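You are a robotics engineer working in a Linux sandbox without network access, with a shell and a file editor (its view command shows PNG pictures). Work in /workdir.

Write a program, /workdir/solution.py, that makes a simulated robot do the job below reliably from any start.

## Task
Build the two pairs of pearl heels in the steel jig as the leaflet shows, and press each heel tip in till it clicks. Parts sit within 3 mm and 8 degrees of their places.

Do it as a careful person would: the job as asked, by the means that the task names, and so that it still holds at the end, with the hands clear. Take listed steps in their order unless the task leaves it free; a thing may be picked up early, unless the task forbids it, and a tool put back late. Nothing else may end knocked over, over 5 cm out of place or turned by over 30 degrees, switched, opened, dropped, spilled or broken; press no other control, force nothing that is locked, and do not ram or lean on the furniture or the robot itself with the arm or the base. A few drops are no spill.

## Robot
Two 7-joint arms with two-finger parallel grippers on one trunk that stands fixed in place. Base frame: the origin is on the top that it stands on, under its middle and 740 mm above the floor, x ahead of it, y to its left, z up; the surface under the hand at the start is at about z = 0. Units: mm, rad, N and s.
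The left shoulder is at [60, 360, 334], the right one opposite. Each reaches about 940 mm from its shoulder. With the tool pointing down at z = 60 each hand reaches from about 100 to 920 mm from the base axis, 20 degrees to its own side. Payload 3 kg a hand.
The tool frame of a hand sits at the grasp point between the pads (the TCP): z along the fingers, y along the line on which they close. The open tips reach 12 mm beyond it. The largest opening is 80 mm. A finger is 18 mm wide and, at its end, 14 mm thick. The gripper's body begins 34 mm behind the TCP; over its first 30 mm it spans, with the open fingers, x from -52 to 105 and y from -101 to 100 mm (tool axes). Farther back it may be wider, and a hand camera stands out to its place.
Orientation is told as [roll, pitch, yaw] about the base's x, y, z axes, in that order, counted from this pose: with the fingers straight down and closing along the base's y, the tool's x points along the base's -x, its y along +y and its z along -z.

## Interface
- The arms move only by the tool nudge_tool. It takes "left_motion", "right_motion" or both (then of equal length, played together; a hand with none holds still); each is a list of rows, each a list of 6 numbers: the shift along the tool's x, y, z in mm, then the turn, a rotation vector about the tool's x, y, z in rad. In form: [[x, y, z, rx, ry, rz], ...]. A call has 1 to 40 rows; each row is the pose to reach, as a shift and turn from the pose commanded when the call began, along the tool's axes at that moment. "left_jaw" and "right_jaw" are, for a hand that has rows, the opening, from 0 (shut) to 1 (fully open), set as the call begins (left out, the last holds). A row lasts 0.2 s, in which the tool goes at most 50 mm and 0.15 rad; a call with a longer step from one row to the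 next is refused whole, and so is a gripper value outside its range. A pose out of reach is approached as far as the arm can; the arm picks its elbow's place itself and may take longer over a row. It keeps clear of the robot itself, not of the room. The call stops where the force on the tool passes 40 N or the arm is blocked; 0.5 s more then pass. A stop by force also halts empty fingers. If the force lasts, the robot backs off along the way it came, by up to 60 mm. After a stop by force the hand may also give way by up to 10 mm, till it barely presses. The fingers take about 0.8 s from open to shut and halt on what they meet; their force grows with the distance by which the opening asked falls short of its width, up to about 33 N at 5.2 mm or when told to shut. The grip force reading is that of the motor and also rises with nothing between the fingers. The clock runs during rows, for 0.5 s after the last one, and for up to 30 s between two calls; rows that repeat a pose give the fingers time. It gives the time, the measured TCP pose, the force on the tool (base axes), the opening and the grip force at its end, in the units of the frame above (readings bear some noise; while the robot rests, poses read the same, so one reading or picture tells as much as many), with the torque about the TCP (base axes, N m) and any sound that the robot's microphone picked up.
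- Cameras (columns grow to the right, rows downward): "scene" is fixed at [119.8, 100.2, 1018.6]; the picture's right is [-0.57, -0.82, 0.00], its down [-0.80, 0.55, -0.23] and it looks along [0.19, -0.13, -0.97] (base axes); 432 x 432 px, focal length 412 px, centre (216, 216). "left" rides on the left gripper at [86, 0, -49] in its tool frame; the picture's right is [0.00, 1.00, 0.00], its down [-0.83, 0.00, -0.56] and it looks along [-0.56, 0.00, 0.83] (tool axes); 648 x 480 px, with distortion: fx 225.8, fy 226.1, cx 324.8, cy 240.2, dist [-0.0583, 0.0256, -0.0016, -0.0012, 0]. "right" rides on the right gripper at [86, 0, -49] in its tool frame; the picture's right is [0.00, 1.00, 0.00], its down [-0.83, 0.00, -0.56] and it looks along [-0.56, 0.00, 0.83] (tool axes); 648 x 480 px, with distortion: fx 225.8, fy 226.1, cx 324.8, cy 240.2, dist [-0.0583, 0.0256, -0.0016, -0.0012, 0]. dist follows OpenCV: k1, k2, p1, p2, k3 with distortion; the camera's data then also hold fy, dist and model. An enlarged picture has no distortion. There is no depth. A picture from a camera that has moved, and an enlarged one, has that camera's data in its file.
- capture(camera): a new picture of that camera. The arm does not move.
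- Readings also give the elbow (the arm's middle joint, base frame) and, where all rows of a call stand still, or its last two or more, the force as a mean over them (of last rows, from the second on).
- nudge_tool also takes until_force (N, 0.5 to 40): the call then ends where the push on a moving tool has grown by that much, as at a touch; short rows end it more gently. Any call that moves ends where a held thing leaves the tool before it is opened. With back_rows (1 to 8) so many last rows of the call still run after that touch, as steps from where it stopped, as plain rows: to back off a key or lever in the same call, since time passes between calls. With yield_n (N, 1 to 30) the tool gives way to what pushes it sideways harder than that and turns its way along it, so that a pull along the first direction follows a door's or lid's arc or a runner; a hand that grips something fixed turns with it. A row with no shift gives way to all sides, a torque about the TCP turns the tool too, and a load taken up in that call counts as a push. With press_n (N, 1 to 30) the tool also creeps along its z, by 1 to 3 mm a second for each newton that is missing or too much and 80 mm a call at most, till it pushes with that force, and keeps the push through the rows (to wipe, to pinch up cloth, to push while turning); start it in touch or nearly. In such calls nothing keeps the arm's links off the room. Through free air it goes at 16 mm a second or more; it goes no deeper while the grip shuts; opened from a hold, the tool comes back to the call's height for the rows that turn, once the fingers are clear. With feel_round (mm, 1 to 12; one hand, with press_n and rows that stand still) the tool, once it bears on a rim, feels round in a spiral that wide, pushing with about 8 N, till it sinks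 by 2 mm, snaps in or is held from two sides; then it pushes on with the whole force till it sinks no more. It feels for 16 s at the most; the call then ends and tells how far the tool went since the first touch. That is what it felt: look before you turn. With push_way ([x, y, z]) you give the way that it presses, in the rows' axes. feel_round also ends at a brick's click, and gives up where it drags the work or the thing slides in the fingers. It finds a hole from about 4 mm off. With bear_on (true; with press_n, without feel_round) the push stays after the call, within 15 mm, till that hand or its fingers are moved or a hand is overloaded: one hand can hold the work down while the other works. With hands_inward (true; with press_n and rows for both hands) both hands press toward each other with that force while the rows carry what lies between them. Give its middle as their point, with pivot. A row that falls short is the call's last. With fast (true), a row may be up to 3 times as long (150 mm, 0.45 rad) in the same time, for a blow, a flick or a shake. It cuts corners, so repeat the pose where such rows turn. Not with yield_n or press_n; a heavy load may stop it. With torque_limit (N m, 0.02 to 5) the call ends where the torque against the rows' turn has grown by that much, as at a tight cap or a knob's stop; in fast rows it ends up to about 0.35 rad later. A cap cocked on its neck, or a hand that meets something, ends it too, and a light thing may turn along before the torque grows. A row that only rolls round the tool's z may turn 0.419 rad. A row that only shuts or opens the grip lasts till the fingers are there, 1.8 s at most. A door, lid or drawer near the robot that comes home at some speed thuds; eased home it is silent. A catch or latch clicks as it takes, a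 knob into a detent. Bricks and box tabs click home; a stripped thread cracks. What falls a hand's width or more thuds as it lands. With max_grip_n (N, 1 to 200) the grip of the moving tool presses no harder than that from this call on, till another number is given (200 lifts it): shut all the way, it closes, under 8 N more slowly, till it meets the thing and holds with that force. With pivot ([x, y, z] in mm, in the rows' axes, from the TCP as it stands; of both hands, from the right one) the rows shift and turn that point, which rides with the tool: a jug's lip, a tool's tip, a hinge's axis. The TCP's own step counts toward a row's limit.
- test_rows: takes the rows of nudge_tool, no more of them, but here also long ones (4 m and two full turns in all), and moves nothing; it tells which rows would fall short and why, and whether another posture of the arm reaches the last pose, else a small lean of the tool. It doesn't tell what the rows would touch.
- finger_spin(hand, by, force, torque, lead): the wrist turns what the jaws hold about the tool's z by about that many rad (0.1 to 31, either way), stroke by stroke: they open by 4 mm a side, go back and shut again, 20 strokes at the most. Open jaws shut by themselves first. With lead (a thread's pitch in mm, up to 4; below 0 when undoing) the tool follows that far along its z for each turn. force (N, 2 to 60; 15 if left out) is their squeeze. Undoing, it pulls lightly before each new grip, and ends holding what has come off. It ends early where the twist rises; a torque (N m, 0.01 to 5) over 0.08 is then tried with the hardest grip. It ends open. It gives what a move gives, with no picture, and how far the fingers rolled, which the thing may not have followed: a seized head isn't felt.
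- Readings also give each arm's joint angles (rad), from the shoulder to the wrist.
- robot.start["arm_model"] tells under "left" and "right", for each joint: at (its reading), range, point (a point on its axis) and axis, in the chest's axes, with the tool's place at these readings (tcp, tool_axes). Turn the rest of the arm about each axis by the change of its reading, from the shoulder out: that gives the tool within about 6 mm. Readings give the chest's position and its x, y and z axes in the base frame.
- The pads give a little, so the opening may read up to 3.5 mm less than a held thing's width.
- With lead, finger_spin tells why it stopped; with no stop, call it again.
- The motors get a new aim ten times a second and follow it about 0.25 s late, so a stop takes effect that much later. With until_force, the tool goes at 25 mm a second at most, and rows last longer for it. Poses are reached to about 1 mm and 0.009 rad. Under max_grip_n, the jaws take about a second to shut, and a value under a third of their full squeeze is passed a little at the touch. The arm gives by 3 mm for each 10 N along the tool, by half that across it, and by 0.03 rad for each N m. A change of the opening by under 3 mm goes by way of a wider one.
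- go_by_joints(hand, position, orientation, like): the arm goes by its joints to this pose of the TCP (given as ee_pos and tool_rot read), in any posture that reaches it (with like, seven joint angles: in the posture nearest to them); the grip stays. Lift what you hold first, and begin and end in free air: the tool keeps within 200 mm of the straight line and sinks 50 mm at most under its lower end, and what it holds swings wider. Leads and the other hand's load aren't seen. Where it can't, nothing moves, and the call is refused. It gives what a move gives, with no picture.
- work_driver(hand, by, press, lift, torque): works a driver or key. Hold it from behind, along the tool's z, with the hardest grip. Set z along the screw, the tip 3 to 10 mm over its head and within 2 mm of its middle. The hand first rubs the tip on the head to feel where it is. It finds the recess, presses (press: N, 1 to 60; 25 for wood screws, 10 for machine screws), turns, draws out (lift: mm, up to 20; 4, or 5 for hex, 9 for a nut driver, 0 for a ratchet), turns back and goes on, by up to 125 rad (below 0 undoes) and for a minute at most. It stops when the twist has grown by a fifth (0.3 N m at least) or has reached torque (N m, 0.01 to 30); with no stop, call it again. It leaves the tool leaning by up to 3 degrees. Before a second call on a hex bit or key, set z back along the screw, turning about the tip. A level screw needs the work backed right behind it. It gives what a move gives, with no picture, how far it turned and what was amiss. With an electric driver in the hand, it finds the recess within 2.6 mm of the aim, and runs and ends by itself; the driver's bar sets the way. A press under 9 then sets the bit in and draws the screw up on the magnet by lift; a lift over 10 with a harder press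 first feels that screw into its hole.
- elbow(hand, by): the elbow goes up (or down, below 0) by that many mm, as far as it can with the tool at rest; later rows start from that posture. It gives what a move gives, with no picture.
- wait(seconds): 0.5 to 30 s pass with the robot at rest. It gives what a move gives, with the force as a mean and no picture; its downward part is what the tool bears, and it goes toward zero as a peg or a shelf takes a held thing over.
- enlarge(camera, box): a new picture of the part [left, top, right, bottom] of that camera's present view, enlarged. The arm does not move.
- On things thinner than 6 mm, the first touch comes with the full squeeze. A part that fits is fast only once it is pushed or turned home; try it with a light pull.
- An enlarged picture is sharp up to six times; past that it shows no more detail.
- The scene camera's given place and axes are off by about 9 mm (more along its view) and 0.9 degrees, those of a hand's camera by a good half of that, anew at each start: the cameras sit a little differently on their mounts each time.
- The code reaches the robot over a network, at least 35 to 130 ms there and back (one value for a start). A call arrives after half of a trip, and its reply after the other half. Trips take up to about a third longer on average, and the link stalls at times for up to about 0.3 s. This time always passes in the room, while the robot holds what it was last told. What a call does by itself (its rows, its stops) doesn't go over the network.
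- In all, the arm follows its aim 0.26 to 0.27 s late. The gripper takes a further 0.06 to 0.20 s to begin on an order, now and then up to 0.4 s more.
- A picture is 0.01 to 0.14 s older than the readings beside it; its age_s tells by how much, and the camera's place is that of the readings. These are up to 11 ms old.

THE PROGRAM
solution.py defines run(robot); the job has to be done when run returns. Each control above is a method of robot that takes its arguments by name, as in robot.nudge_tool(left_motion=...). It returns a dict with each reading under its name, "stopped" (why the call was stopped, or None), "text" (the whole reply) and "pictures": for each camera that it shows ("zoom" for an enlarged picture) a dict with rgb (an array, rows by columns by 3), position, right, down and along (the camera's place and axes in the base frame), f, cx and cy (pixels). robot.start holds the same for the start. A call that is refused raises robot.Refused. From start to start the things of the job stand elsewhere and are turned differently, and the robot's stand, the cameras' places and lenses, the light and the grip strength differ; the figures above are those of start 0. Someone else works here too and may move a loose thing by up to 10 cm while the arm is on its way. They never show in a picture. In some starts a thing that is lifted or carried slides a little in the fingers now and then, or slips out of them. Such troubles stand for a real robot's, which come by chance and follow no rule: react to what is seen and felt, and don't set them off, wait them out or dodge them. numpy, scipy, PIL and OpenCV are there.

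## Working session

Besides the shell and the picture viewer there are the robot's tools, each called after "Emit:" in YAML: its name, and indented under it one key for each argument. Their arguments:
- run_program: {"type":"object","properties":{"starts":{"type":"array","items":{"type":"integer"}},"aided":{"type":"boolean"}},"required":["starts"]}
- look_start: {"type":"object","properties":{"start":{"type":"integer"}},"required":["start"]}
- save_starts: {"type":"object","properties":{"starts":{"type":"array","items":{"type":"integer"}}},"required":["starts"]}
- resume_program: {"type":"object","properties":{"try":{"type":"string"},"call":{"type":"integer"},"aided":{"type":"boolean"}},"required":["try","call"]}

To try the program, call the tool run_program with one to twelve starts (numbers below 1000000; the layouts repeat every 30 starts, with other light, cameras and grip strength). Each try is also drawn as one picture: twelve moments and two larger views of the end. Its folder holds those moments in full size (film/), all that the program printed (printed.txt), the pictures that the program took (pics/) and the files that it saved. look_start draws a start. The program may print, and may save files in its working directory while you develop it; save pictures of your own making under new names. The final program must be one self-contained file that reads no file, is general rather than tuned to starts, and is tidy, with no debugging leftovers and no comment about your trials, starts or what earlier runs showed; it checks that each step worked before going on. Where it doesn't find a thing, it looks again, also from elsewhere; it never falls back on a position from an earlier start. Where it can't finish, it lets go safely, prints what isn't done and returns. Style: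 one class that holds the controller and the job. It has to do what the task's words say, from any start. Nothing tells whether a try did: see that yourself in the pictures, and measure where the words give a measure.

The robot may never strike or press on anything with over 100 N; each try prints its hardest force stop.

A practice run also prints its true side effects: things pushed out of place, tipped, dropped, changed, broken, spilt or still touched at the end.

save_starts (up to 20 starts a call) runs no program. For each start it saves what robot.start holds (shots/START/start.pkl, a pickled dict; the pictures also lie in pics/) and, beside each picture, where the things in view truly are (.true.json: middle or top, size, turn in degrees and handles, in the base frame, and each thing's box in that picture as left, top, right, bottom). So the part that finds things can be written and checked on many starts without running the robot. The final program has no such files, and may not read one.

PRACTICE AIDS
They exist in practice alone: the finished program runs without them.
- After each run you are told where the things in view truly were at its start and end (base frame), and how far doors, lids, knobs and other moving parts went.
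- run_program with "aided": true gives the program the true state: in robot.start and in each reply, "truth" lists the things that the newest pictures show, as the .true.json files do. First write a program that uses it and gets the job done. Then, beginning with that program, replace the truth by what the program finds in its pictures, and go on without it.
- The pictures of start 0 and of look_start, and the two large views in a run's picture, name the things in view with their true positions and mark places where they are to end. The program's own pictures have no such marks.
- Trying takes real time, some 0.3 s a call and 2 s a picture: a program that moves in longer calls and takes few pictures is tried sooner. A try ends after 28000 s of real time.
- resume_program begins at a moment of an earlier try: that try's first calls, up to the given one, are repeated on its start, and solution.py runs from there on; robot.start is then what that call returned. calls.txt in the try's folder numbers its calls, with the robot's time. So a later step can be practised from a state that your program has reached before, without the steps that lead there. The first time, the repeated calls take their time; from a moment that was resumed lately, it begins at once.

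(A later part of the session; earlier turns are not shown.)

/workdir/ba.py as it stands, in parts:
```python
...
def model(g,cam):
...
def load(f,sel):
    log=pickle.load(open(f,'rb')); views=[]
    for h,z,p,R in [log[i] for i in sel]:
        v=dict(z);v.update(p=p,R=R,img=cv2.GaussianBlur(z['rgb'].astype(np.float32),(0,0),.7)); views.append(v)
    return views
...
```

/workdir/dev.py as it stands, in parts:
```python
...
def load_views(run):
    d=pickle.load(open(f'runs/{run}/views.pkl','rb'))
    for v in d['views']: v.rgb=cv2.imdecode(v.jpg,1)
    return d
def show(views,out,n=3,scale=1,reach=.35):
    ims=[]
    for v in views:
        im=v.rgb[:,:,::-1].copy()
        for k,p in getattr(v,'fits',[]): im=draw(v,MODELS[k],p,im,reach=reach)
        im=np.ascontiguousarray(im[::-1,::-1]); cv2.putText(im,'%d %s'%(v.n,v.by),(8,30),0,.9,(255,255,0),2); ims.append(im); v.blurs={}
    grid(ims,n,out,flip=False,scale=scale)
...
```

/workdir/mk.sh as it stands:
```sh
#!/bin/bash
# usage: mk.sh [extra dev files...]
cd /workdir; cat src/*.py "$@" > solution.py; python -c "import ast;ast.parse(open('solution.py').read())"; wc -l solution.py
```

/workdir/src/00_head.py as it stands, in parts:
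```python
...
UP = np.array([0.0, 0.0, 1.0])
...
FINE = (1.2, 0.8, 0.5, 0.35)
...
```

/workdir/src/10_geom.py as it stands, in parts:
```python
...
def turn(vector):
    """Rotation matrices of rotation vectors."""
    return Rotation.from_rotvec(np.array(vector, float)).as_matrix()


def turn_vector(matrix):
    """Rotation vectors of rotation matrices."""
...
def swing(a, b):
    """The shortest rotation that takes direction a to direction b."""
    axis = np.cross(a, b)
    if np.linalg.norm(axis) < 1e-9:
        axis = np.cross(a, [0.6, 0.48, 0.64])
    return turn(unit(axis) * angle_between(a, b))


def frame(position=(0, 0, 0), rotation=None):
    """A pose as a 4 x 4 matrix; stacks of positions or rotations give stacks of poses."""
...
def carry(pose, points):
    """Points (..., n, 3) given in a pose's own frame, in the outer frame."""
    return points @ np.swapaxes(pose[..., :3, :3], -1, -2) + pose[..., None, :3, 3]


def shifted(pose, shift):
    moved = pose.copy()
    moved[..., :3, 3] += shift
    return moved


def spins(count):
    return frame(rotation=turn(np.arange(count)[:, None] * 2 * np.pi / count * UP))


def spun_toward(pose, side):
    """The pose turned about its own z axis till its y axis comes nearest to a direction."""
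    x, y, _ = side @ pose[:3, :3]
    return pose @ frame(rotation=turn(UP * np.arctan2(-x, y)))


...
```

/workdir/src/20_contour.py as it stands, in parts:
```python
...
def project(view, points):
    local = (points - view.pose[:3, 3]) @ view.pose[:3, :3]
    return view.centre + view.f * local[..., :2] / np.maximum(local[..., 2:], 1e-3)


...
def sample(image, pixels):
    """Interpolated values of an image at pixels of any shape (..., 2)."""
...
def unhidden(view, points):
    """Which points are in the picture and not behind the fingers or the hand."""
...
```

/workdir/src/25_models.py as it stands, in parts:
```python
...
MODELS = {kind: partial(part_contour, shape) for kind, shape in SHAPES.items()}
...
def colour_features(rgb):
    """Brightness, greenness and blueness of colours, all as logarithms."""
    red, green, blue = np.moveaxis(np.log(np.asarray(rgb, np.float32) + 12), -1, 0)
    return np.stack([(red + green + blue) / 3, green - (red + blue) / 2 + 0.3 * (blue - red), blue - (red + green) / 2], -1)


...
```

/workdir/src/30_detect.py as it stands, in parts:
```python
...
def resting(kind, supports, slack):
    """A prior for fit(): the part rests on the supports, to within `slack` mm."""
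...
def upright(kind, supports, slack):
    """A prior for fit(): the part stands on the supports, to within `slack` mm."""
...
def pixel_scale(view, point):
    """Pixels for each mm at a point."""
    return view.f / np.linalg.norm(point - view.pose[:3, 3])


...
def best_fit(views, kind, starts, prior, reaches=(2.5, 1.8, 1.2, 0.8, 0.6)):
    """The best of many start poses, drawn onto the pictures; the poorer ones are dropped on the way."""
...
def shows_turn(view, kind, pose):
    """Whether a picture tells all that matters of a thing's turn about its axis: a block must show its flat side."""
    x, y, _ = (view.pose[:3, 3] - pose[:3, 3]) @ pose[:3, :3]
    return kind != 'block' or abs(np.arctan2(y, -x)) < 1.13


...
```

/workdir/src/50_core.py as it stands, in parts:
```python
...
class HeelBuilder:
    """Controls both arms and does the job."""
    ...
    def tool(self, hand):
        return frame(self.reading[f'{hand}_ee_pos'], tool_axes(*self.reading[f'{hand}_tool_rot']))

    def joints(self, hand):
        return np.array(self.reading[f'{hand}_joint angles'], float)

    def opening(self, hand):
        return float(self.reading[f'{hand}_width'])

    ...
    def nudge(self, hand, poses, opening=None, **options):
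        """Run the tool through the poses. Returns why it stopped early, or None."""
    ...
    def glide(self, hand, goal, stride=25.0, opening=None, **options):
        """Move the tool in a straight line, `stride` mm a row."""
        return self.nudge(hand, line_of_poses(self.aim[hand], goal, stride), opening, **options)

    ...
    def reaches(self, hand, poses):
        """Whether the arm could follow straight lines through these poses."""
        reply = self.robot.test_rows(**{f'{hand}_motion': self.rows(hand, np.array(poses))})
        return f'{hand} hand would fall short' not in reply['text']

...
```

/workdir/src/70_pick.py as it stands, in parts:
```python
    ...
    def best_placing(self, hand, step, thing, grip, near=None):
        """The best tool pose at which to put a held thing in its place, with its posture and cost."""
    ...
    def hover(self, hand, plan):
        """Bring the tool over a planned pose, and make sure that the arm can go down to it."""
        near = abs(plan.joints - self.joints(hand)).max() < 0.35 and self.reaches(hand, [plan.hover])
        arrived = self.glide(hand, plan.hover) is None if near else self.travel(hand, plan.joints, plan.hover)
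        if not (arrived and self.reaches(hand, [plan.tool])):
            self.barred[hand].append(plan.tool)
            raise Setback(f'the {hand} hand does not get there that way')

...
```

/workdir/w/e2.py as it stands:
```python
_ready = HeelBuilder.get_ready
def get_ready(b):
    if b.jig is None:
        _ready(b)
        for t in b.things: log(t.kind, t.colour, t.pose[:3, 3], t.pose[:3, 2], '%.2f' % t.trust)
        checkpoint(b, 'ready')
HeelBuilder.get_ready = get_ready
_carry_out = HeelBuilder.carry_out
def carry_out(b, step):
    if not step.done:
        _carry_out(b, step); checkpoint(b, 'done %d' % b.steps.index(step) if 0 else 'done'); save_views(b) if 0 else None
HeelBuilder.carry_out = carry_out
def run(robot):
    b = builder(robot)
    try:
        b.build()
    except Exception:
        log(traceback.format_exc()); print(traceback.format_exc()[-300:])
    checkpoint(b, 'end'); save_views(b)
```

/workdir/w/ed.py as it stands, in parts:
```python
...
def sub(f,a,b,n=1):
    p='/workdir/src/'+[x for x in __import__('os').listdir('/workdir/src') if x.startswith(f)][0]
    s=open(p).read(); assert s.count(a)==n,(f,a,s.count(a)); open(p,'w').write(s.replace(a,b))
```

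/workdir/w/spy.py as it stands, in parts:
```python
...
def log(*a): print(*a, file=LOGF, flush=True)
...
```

View /workdir/v/a.png

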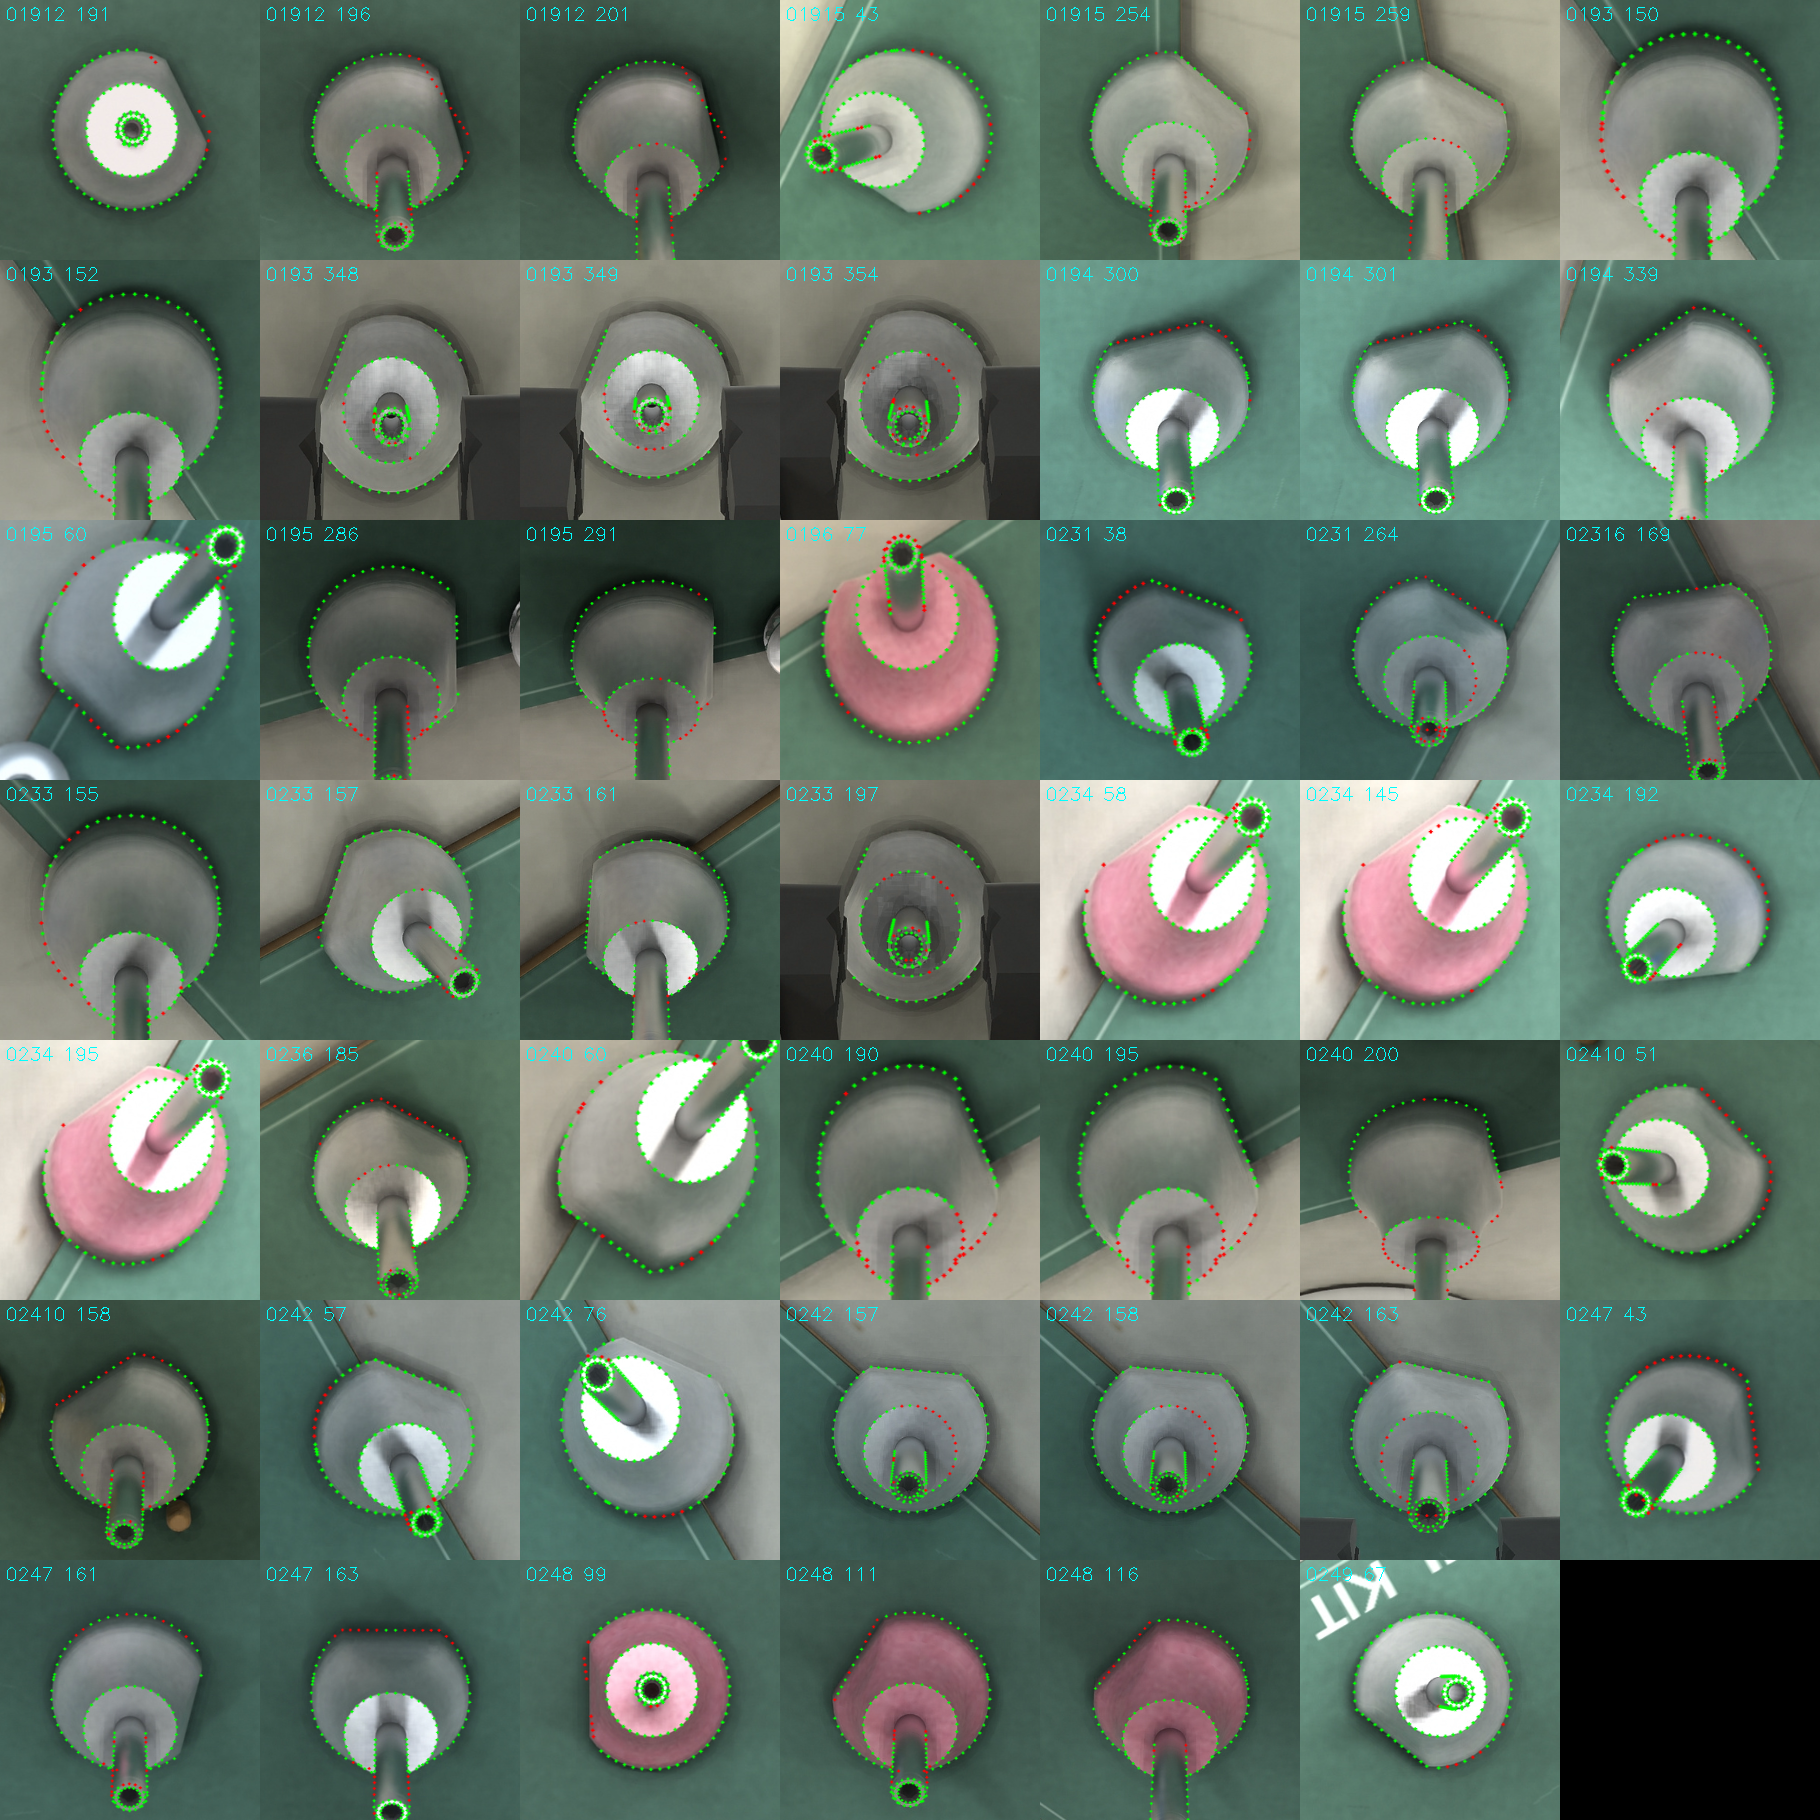

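```bash
cd /workdir && export OMP_NUM_THREADS=1 OPENBLAS_NUM_THREADS=1; cat w/ed.py; cat > w/p.py <<'E'
from ed import sub
sub('30', '''def refit(views, thing):
    """A part's pose from close pictures; it is taken to stand upright unless a lean fits clearly better."""
    free = best_fit(views, thing.kind, thing.pose, resting(thing.kind, thing.supports, 3), FINE)
    start = frame(free.pose[:3, 3], swing(free.pose[:3, 2], UP) @ free.pose[:3, :3])
    standing = best_fit(views, thing.kind, start, upright(thing.kind, thing.supports, 1), FINE)
    pose = (standing if 1.15 * standing.merit > free.merit else free).pose
    return pose if shows_turn(views[-1], thing.kind, thing.pose) else spun_toward(pose, thing.pose[:3, 1])
''', '''def spun_to_flat(view, pose):
    """A block's pose, spun to where its flat side stands out against the green mat; None where it doesn't."""
    poses = pose @ spins(180)
    points, across, seen, _, length = MODELS['block'](seen_from(view, poses))
    seen &= points[..., 2] < 15
    points, across = carry(poses, points), across @ np.swapaxes(poses[:, :3, :3], 1, 2)
    seen[seen] = unhidden(view, points[seen])
    green = cv2.GaussianBlur(colour_features(view.rgb)[..., 1], (0, 0), 0.4 * pixel_scale(view, pose[:3, 3]))
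    contrast = sample(green, project(view, points + across)) - sample(green, project(view, points - across))
    level = np.percentile(contrast[seen], 30) if seen.any() else 0
    misses = (1 - np.clip(contrast / max(level, 0.05), 0, 1)) * seen @ length
    misses = np.mean([np.roll(misses, k) for k in range(-2, 3)], 0)
    best = misses.argmin()
    clear = level > 0.05 and np.roll(misses, -best)[15:-14].min() > misses[best] + 7
    return poses[best] if clear and shows_turn(view, 'block', poses[best]) else None


def settle_turn(view, kind, pose, earlier=None):
    """A fitted pose with its turn about the axis settled, if need be by an earlier pose; and whether that is known."""
    spun = spun_to_flat(view, pose) if kind == 'block' else pose
    if spun is not None:
        return spun, True
    if earlier is not None and not shows_turn(view, kind, earlier):
        return spun_toward(pose, earlier[:3, 1]), True
    return pose, shows_turn(view, kind, pose)


def refit(views, thing):
    """A part's pose from close pictures; it is taken to stand upright unless a lean fits clearly better."""
    free = best_fit(views, thing.kind, thing.pose, resting(thing.kind, thing.supports, 3), FINE)
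    start = frame(free.pose[:3, 3], swing(free.pose[:3, 2], UP) @ free.pose[:3, :3])
    standing = best_fit(views, thing.kind, start, upright(thing.kind, thing.supports, 1), FINE)
    pose = (standing if 1.15 * standing.merit > free.merit else free).pose
    return settle_turn(views[-1], thing.kind, pose, thing.pose)[0]
''')
sub('30', "MODELS[kind](np.einsum('hji,hj->hi', poses[:, :3, :3], view.pose[:3, 3] - poses[:, :3, 3]))", "MODELS[kind](seen_from(view, poses))")
sub('20', '''def measure(view, model, poses, reach):
    """Compare a model at several poses with one picture. One row for each contour point in sight."""
    eye = np.einsum('hji,hj->hi', poses[:, :3, :3], view.pose[:3, 3] - poses[:, :3, 3])
    points, across, seen, polarity, length = model(eye)
''', '''def seen_from(view, poses):
    """Where the camera is, in the frame of each pose."""
    return np.einsum('hji,hj->hi', poses[:, :3, :3], view.pose[:3, 3] - poses[:, :3, 3])


def measure(view, model, poses, reach):
    """Compare a model at several poses with one picture. One row for each contour point in sight."""
    points, across, seen, polarity, length = model(seen_from(view, poses))
''')
sub('60', '''        found.turn_known = shows_turn(view, found.kind, found.pose)
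        for thing in rivals:
            unmoved = thing.kind == found.kind and np.linalg.norm(thing.pose[:3, 3] - found.pose[:3, 3]) < 3
            if unmoved and thing.turn_known and not shows_turn(view, thing.kind, thing.pose):
                found.pose, found.turn_known = spun_toward(found.pose, thing.pose[:3, 1]), True
''', '''        earlier = [thing.pose for thing in rivals if thing.kind == found.kind and thing.turn_known
                   and np.linalg.norm(thing.pose[:3, 3] - found.pose[:3, 3]) < 3]
        found.pose, found.turn_known = settle_turn(view, found.kind, found.pose, *earlier[:1])
''')
E
cd w && python p.py && cd .. && cat > w/t6.py <<'E'
from dev import *
out=pickle.load(open('w/blocks.pkl','rb')); R=[]
for o in out:
    v=o.view; v.rgb=cv2.imdecode(v.jpg,1)
    g=spun_to_flat(v,o.pose); p,k=settle_turn(v,'block',o.pose); v.rgb=None
    e=np.degrees(turn_vector(p[:3,:3]@o.true[:3,:3].T)[2]); R.append((k,g is not None,e))
    if k and abs(e)>3: print(o.run,v.n,v.by,o.colour,'az %.0f el %.0f dist %.0f err %.1f old %.1f'%(o.az,o.el,o.dist,e,o.err),g is not None)
R=np.array(R,float); print(R[:,0].sum(),R[:,1].sum(),np.percentile(abs(R[R[:,0]>0,2]),[50,90,99]))
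E
./py w/t6.py
```

```text
import sys
def sub(f,a,b,n=1):
    p='/workdir/src/'+[x for x in __import__('os').listdir('/workdir/src') if x.startswith(f)][0]
    s=open(p).read(); assert s.count(a)==n,(f,a,s.count(a)); open(p,'w').write(s.replace(a,b))
023_start1 264 examine silv az -31 el 73 dist 236 err 18.4 old 18.4 False
023_start1 269 take silv az -23 el 66 dist 175 err -3.0 old -3.0 False
023_start12 83 examine pink az 32 el 68 dist 217 err -4.1 old -0.1 True
023_start16 208 examine silv az 55 el 85 dist 263 err -4.8 old 1.2 True
023_start4 281 take pink az 47 el 89 dist 198 err 4.2 old 6.2 True
024_start8 99 examine pink az -46 el 90 dist 341 err -6.5 old -8.5 True
024_start8 111 examine pink az 61 el 69 dist 227 err -6.7 old -6.7 True
024_start8 116 take pink az 52 el 61 dist 168 err -6.7 old -6.7 True
024_start9 67 examine silv az 56 el 84 dist 339 err 6.1 old 0.1 True
162.0 141.0 [0.51 2.07 6.68]
```

```bash
cd /workdir && grep -n -B14 -A4 "SETBACK the ring\|SETBACK the gold" runs/024_start7/log.txt | cut -c1-230; echo; grep -n -B8 -A3 "SETBACK" runs/024_start2/log.txt | cut -c1-230
```

```text
335-  373 nu r t 650 [498.7, -250.3, 132.0] [0.0, 0.0, 1.075] F [-0.8, 0.6, 0.4] w 80.0 0.0   
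336-  375 nu r t 654 [498.5, -250.4, 67.6] [-0.002, 0.0, 1.075] F [-0.1, 0.2, -0.4] w 39.1 0.0 {'until_force': 10, 'right_jaw': 0.49}  
337-take ring gold trust 0.82 sup 0.54 [ 498.58 -250.2    13.01] [-0.15 -0.35  0.91] [0. 0. 1.] cost 2.89 True
338-  377 nu r t 656 [498.2, -250.8, 45.7] [0.0, 0.0, 1.075] F [-0.1, 1.0, -0.3] w 39.1 0.1 {'until_force': 8}  
339-  378 nu r t 657 [498.5, -250.5, 36.7] [0.0, 0.0, 1.075] F [0.2, -0.1, 0.1] w 39.1 0.2 {'until_force': 8}  
340-  379 nu r t 658 [498.8, -250.5, 30.6] [-0.002, -0.002, 1.075] F [-0.3, -0.6, 0.5] w 39.1 0.1 {'until_force': 8}  
341-  380 nu r t 660 [498.4, -250.4, 23.8] [-0.002, -0.002, 1.075] F [0.1, -0.1, -0.2] w 39.1 0.0 {'until_force': 5}  
342-at [-0.03  0.15  0.38]
343-  381 nu r t 660 [498.4, -250.4, 23.7] [-0.002, -0.002, 1.075] F [0.0, -0.3, -0.1] w 23.9 22.1 {'right_jaw': 0.0}  
344-  382 nu r t 663 [497.9, -249.6, 133.6] [0.0, 0.0, 1.075] F [0.5, -0.2, -0.4] w 23.9 21.9   
345-== CHECKPOINT 382 taken cpu 214
346-  383 go r t 666 [493.0, -251.0, 187.9] [0.002, -0.002, 1.075] F [0.3, 0.0, -0.4] w 23.9 21.5   
347-  384 go r t 667 [440.9, -85.6, 269.1] [0.0, -0.005, 1.468] F [-0.5, -0.1, -0.2] w 23.7 21.6   
348-  385 go r t 669 [349.8, 91.3, 123.4] [0.0, 0.009, 1.864] F [0.2, 0.0, 1.0] w 0.2 17.5  stopped (right hand): the held thing left the tool 
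349:SETBACK the ring has slipped
350-  386 nu r t 670 [350.0, 91.0, 150.1] [-0.002, 0.007, 1.862] F [0.1, 0.4, 0.5] w 0.2 17.1   
351-  387 nu r t 672 [349.9, 91.1, 150.2] [-0.002, 0.009, 1.864] F [-0.4, -0.2, 0.5] w 80.0 0.1 {'right_jaw': 1.0}  
352-  388 go r t 676 [351.1, 104.4, 154.8] [-0.138, -0.211, -0.047] F [0.2, -0.5, 0.4] w 80.0 0.1   
353-placed ring share 0.19 [ 0.1   0.07 -0.06] lean 0.030
--
377-  422 nu r t 722 [353.6, 93.8, 102.0] [0.009, -0.213, 0.953] F [-0.2, 0.2, 0.5] w 23.8 22.1 {'until_force': 8}  
378-  423 nu r t 723 [353.7, 95.3, 99.7] [0.009, -0.213, 0.953] F [0.0, 0.4, 1.0] w 23.8 21.8 {'until_force': 8}  
379-  424 nu r t 724 [354.0, 94.2, 97.2] [0.009, -0.213, 0.953] F [-0.5, 0.6, -0.1] w 23.8 22.2 {'until_force': 8}  
380-  425 nu r t 726 [354.1, 95.1, 89.9] [0.009, -0.213, 0.953] F [1.2, -0.8, -0.1] w 23.8 21.9 {'until_force': 4.0}  
381-peck ring 0 [ 0.28  0.37 -4.91]
382-  426 nu r t 730 [354.1, 94.9, 60.8] [0.009, -0.213, 0.953] F [0.0, 0.3, 0.4] w 23.8 22.3 {'until_force': 7}  
383-in [ 0.28  0.17 -0.01]
384-  427 nu r t 730 [354.1, 94.8, 60.6] [0.009, -0.213, 0.953] F [-0.7, 0.8, 0.2] w 34.3 0.1 {'right_jaw': 0.42}  
385-  428 nu r t 732 [354.0, 94.7, 104.7] [0.008, -0.215, 0.953] F [0.5, 0.2, 0.0] w 34.3 0.1   
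386-placed ring share 0.65 [0.82 0.02 0.01] lean 0.008
387-  430 nu r t 734 [354.8, 93.9, 149.8] [0.008, -0.215, 0.953] F [0.0, 1.0, -0.1] w 34.3 0.1   
388-  431 nu r t 735 [354.8, 93.9, 149.6] [0.009, -0.213, 0.953] F [-0.6, -0.4, -0.6] w 79.4 0.0 {'right_jaw': 1.0}  
389-== CHECKPOINT 431 done cpu 234
390-  432 go r t 739 [165.8, 231.3, 130.2] [-0.141, -0.228, 2.939] F [-0.2, -0.3, -0.2] w 79.4 0.1   
391:SETBACK the gold ring is no longer there
392-  438 nu r t 749 [165.7, 227.8, 150.0] [-0.141, -0.228, 2.937] F [-0.2, 0.2, 0.0] w 79.4 0.1   
393-  439 go r t 752 [372.1, 167.6, 192.3] [0.003, 0.002, 1.414] F [0.0, -0.4, 0.8] w 79.4 0.1   
394-  440 go r t 755 [225.9, 230.0, 266.5] [0.0, 0.4, -0.003] F [0.1, -0.6, -0.9] w 79.4 0.1   
395-  444 go r t 764 [155.5, 217.3, 128.1] [-0.29, -0.262, 2.77] F [1.4, -0.6, 0.7] w 79.4 0.0   

547-  626 nu r t 960 [350.6, -208.2, 114.9] [0.002, 0.001, 0.003] F [-0.4, -0.4, -0.5] w 0.0 26.2 {'until_force': 8}  
548-  627 nu r t 963 [352.0, -208.4, 103.5] [0.002, 0.001, 0.003] F [0.7, -0.5, 1.8] w 0.0 26.5 {'until_force': 20} stopped in row 14 (right hand): FORCE {'heard': 'snap'}
549-press 20 [1.1  0.37 0.21] True
550-  628 nu r t 964 [349.7, -209.6, 125.3] [0.002, 0.001, 0.003] F [-0.1, 0.4, 0.2] w 0.0 26.7   
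551-  629 nu r t 966 [349.8, -208.4, 150.9] [0.002, 0.001, 0.003] F [-0.5, 0.0, 0.6] w 0.0 26.7   
552-  630 nu r t 967 [349.8, -208.4, 150.7] [0.002, 0.002, -0.003] F [-0.9, 0.1, -0.6] w 80.0 0.1 {'right_jaw': 1.0}  
553-== CHECKPOINT 630 done cpu 316
554-  631 go r t 978 [265.7, 18.7, 142.1] [0.003, 0.265, 1.046] F [0.0, 0.1, 1.0] w 80.0 0.0   
555:SETBACK the black tip is no longer there
556-  639 nu r t 987 [266.0, 18.6, 150.4] [0.004, 0.264, 1.044] F [-0.6, 0.0, -0.4] w 80.0 0.1   
557-  641 nu r t 995 [308.6, -89.5, 142.3] [0.0, 0.26, 0.761] F [0.9, -0.5, -0.5] w 80.0 0.1   
558-  648 nu r t 1003 [308.8, -88.5, 141.9] [-0.002, 0.262, 0.785] F [-0.3, -0.2, 0.0] w 80.0 0.0   
```

```bash
cd /workdir && export OMP_NUM_THREADS=1 OPENBLAS_NUM_THREADS=1; cat > w/t1.py <<'E'
from dev import *
d=load_views('024_start7'); V=[v for v in d['views'] if (432<=v.n<=437 or 441<=v.n<=443)]
d=load_views('024_start2'); V+=[v for v in d['views'] if (631<=v.n<=638)]
print([(v.n,v.by) for v in V])
show(V,'v/a.png',5,.55)
E
./py w/t1.py; grep -v '^  ' runs/024_start7/log.txt | grep -A3 "gold ring is no"| cut -c1-200;  grep -v '^  ' runs/024_start2/log.txt | grep -A3 "tip is no"| cut -c1-200; grep "^tip\|^ring" runs/024_start2/log.txt
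```

```text
[(434, 'scan'), (435, 'examine'), (436, 'examine'), (437, 'examine'), (441, 'scan'), (442, 'examine'), (443, 'examine'), (633, 'scan'), (634, 'examine'), (635, 'examine'), (636, 'examine'), (637, 'examine'), (638, 'examine')]
SETBACK the gold ring is no longer there
take ring gold trust 0.71 sup 0.40 [174.35 245.77   9.73] [-0.15  0.14 -0.34] [-0.49 -0.02  0.87] cost 6.88 True
at [-0.55  0.44  0.07]
== CHECKPOINT 460 taken cpu 260
SETBACK the black tip is no longer there
take tip black trust 0.76 sup 0.49 [308.94 -90.34  26.41] [ 0.23  0.03 -0.78] [ 0. -0.  1.] cost 3.17 True
at [ 0.53 -0.4   0.77]
== CHECKPOINT 657 taken cpu 344
ring silver [ 456.77 -593.67   12.71] [-0. -0.  1.] 0.80
tip black [ 442.24 -551.46   26.41] [-0. -0.  1.] 0.78
ring gold [ 202.88 -416.98   12.72] [-0.  0.  1.] 0.94
tip black [ 171.13 -238.64   17.38] [-0.  0.  1.] 0.72
ring gold [363.3   46.03  12.69] [ 0. -0.  1.] 0.80
ring silver [255.55  -1.32  12.7 ] [0. 0. 1.] 0.76
tip black [308.34 -91.35  26.39] [ 0. -0.  1.] 0.84
tip black [ 379.31 -398.63   31.09] [-0.99  0.01 -0.12] 0.54
```

View /workdir/v/a.png

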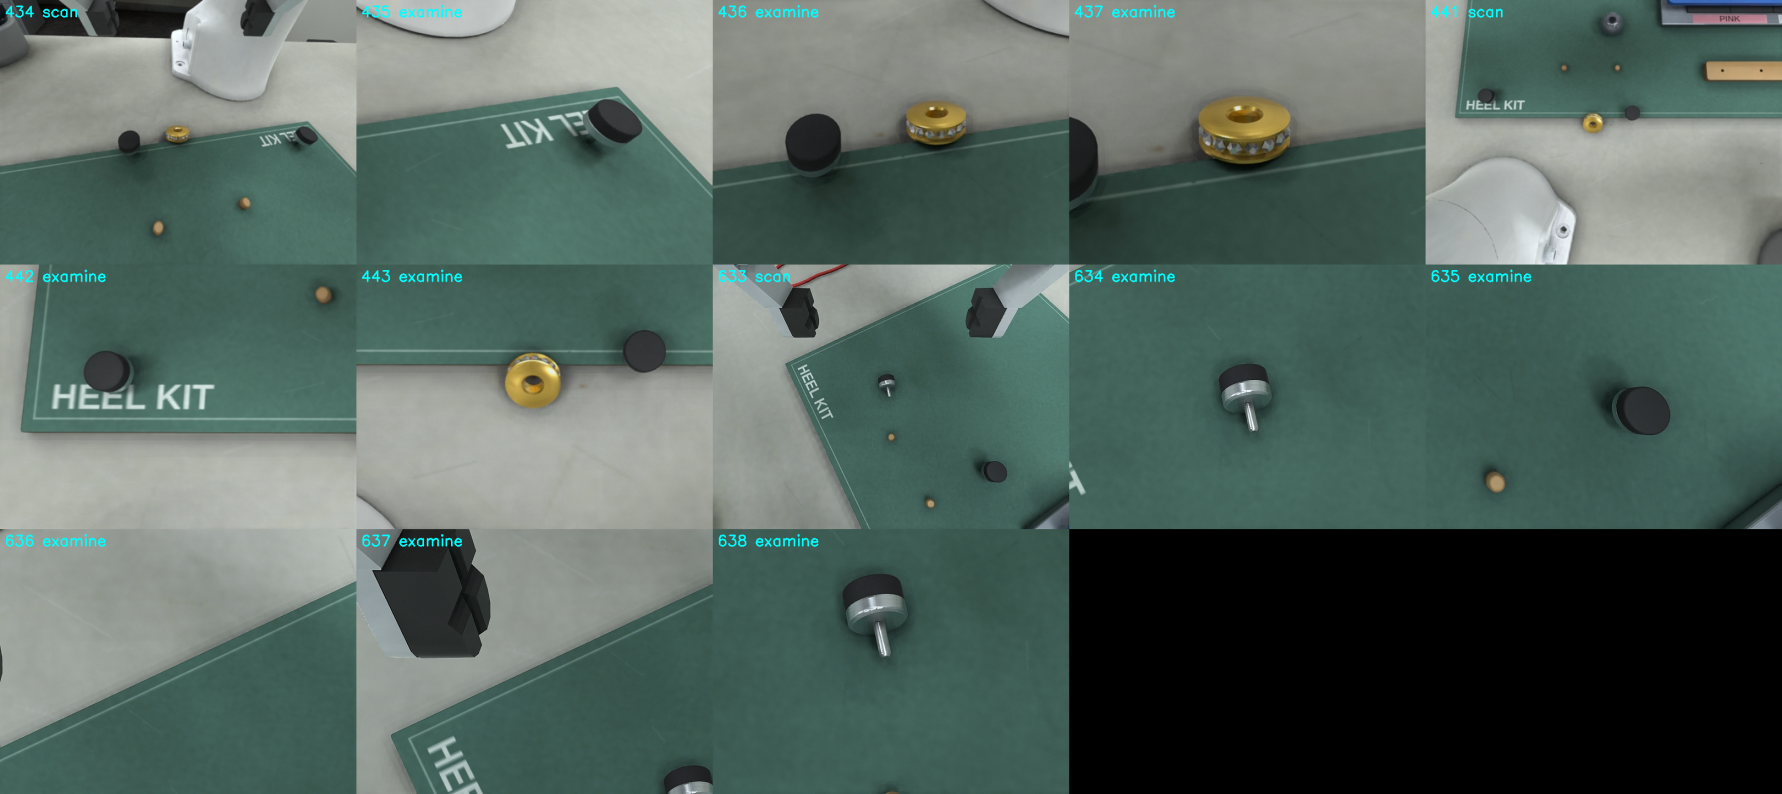

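```bash
cd /workdir && grep -H SETBACK runs/01[79]*/log.txt runs/02*/log.txt | sed 's/runs\///;s/\/log.txt:SETBACK//' | sort | uniq -c; cat src/45_grips.py | sed -n 1,27p;  cat src/45_grips.py | sed -n 60,113p; ls w
```

```text
      9 017_start1 the grey pearl is no longer there
      1 017_start2 the block has slipped
      8 017_start2 the left hand did not get there
      1 017_start7 the gold ring is no longer there
      1 017_start7 the gold ring is not as it seemed
      5 017_start7 the way down to the gold ring is not free
      1 017_start8 the block has slipped
      8 017_start8 the left hand did not get there
      1 019_start11 the block has slipped
      1 019_start11 the fingers missed
      4 019_start11 the left hand does not get there that way
      1 019_start11 the pink block is no longer there
      2 019_start12 the block does not go in
      2 019_start12 the block has slipped
      1 019_start12 the fingers missed
     12 019_start12 the left hand does not get there that way
      1 019_start12 the pink block is no longer there
      1 019_start15 the fingers missed
      1 019_start15 the gold ring is no longer there
      3 019_start15 the left hand does not get there that way
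      1 019_start16 the block has slipped
      5 019_start16 the pink block is no longer there
      2 019_start3 the block does not go in
      1 019_start3 the fingers missed
     11 019_start3 the left hand does not get there that way
      1 019_start3 the silver ring is not as it seemed
      1 019_start3 the white pearl is no longer there
      2 019_start4 the block does not go in
      1 019_start4 the fingers missed
      1 019_start4 the keeper has slipped
     11 019_start4 the right hand does not get there that way
      1 019_start4 the silver block is no longer there
      1 019_start5 the black tip is no longer there
      1 019_start5 the block does not go in
      2 019_start5 the left hand does not get there that way
      1 019_start5 the right hand does not get there that way
      2 019_start6 the block does not go in
      6 019_start6 the left hand does not get there that way
      2 019_start6 the right hand does not get there that way
     11 019_start6 there is no way to take the silver ring
      2 021_start3 the left hand does not get there that way
      1 021_start3 the silver ring is not as it seemed
      5 021_start3 there is no way to take the silver ring
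      8 021_start4 there is no way to take the silver ring
      7 022_start4 there is no room to put the ring down
      1 023_start1 the pink block has moved
      1 023_start12 the black tip is no longer there
      1 023_start12 the pink block has moved
      1 023_start12 the right hand does not get there that way
      1 023_start16 the silver block has moved
      1 023_start3 the gold ring has moved
      1 023_start3 the left hand does not get there that way
      1 023_start3 the right hand does not get there that way
      1 023_start4 the pink block is no longer there
      1 023_start4 the pink block is not seen in its place
      1 023_start4 the ring does not sit in the fingers as it should
      1 023_start4 the ring has slipped
      1 023_start6 the right hand does not get there that way
      1 024_start0 the white pearl has moved
      1 024_start13 the left hand does not get there that way
      1 024_start2 the black tip is no longer there
      1 024_start7 the block does not go in
      1 024_start7 the gold ring is no longer there
      1 024_start7 the ring has slipped
      1 024_start8 the block has slipped


# ---------------------------------------------------------------- grips and places

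def width_of(kind):
    return SHAPES[kind].width if kind in SHAPES else 2 * KEEPER_HALF[0]


def radius_of(kind):
    return max(radius for _, radius in SHAPES[kind].outer)


def grips(kind, many):
    """Ways to hold a part with the pads parallel to its axis: its poses in the tool's frame, their leans and costs."""
    shape = SHAPES[kind]
    leans, xs = np.radians(np.arange(-180, 180, 5 if many else 15)), [-6, -3, 0, 3, 6] + [-7.5, 7.5] * many
    lean, x, z = (one.ravel() for one in np.meshgrid(leans, xs, (0, 3, 6, 8, 9.5, 10.5)))
    axes = turn(lean[:, None] * (0, 1, 0)) @ TOOL_DOWN
    poses = frame(np.c_[x, 0 * x, z] - np.mean(shape.grip) * axes[:, :, 2], axes)
    line = carry(poses, np.linspace(*shape.grip, 21)[:, None] * UP)
    covered = ((abs(line[..., 0]) < 8.5) & (line[..., 2] > -7) & (line[..., 2] < 11.8)).mean(1)
    lowest = carry(inverse(poses), np.array([(-9.0, 0, 12), (9, 0, 12)]))[..., 2].min(1)
    good = (covered > 0.55) & (lowest > shape.floor - 0.01)
    costs = 3 * (1 - covered) + 1.2 * abs(lean) + 3 * (abs(lean + 0.1) > shape.righting) + 0.06 * abs(x) + 0.03 * z
    return poses[good], lean[good], costs[good]




def fingertip_poses(point):
    """Poses of the open hand in which the lowest edge of one finger rests on a point."""
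    yaw, pitch, side = (one.ravel() for one in np.meshgrid(
        np.arange(36) * np.pi / 18, (1.0, 0.9, 0.8, 0.65, 0.4, 0, -0.3, -0.45), (1, -1)))
    axes = Rotation.from_euler('yz', np.c_[pitch, yaw]).as_matrix() @ TOOL_DOWN
    edge = np.c_[-9 * np.sign(pitch), side * (WIDE_OPEN / 2 + 5), np.full(len(yaw), 12)]
    return frame(point - np.einsum('nij,nj->ni', axes, edge), axes)


def way_up(tools):
    """The steepest way out along the pads."""
    return unit(UP - tools[..., :3, 1] * tools[..., 2:3, 1])


def lowest_point(kind):
    return SHAPES[kind].bottom if kind in SHAPES else -KEEPER_HALF[2]


def placings(kind, target, grip):
    """Tool poses that bring a held thing to a target."""
    return target @ spins({'block': 1, 'keeper': 2}.get(kind, 24)) @ inverse(grip)


def resting_tools(kind, grip):
    """Tool poses that set a held part down over the origin, upright if the hand can lean so far, or else lying."""
    pitches = np.radians(np.arange(-60, 67, 2))
    tools = frame(rotation=turn(pitches[:, None] * (0, 1, 0)) @ TOOL_DOWN)
    parts = tools @ grip
    hand, fingers = ((carry(tools, balls[:, :3])[..., 2] - balls[:, 3]).min(1) for balls in (HAND_BALLS, finger_balls(0)))
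    heights = np.maximum(resting_height(kind, parts[:, :3, 2]) - parts[:, 2, 3], 1 - fingers)
    rises = abs(parts[:, 2, 2]) if kind in ('ring', 'pearl') else parts[:, 2, 2]
    stands = rises > {'block': 0.72, 'tip': 0.999}.get(kind, 0)
    costs = np.where(stands, np.arccos(np.clip(rises, 0, 1)), 1.5 + abs(rises + 0.3 * (kind == 'block')))
    k = np.argmin(costs + 0.2 * abs(pitches) + np.maximum(6 - hand - heights, 0))
    return spins(12) @ shifted(tools[k], UP * heights[k] - middle_of(kind, parts[k]) * (1, 1, 0))


def leaflet_steps():
    """The places of the parts, in the leaflet's order. entry: how far over its place a part first meets its seat."""
    def place(kind, colour, y, bottom, entry):
        return Record(kind=kind, colour=colour, y=y, height=bottom - lowest_point(kind), entry=entry, thing=None, done=False)

    shoulder, mouth = POCKET_FLOOR + SHOULDER, POCKET_FLOOR + TUBE_TOP
    heels = list(zip(POCKET_YS, ('pink', 'pink', 'silver', 'silver')))
    steps = [place('block', colour, y, POCKET_FLOOR, POCKET_RIM - POCKET_FLOOR) for y, colour in heels]
    steps.append(place('keeper', 'blue', 0, POST_SHOULDER, POST_TOP - POST_SHOULDER))
    stacks = {'pink': (('ring', 'gold', 0), ('pearl', 'white', 7.5)), 'silver': (('pearl', 'grey', 0), ('ring', 'silver', 26))}
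    for layer in (0, 1):
        for y, heel in heels:
            kind, colour, rise = stacks[heel][layer]
            steps.append(place(kind, colour, y, shoulder + rise, mouth - shoulder - rise))
    return steps + [place('tip', 'black', y, mouth - PIN_LENGTH, PIN_LENGTH) for y in POCKET_YS]
C.pkl
R.npy
a.py
b.py
blocks.pkl
c.py
d.py
e1.py
e2.py
e3.py
e4.py
e5.py
e6.py
ed.py
id.py
ins.pkl
med.py
p.py
pk.py
plan.py
probe.pkl
res.py
show.py
spy.py
t1.py
t2.py
t3.py
t4.py
t5.py
t6.py
```

```bash
cd /workdir && cat > w/e7.py <<'E'
RNG = None
DROPPED = set()
_put = HeelBuilder.put
def put(b, step):
    global RNG
    if RNG is None: RNG = np.random.default_rng(int(abs(b.jig[1, 3]) * 100))
    k = [i for i, s in enumerate(b.steps) if s is step][0]
    if k not in DROPPED and k in DROP_STEPS:
        DROPPED.add(k); hand = b.hand
        plan = b.best_placing(hand, step, b.held, b.held.grip, b.joints(hand))
        share = RNG.choice([0, 0.4, 0.7, 1.0])
        if share == 1.0: b.hover(hand, plan)
        goal = b.aim[hand].copy()
        if share < 1:
            goal[:3, 3] += share * (plan.hover[:3, 3] - goal[:3, 3]); goal[2, 3] = max(goal[2, 3], 170 if share else 0)
        tilt = RNG.choice([0, 0.6]) if step.kind in ('block', 'tip') else 0
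        tilted = shifted(goal @ frame(rotation=turn(np.array([tilt, 0, 0]))), UP * 40 * (tilt > 0))
        for g in (tilted, goal):
            if b.reaches(hand, [g]): b.glide(hand, g); break
        log('DROP', step.kind, share, tilt, b.tool(hand)[:3, 3])
        b.robot.nudge_tool(**{f'{hand}_motion': [[0] * 6] * 2, f'{hand}_jaw': min((b.opening(hand) + 12) / 80, 1)})
        b.nudge(hand, [b.aim[hand]], 0)
    return _put(b, step)
HeelBuilder.put = put
DROP_STEPS = (0, 2, 3, 5, 7, 10, 13, 14, 16)
E
./mk.sh w/spy.py w/e2.py w/e7.py
```

```text
2249 solution.py
```

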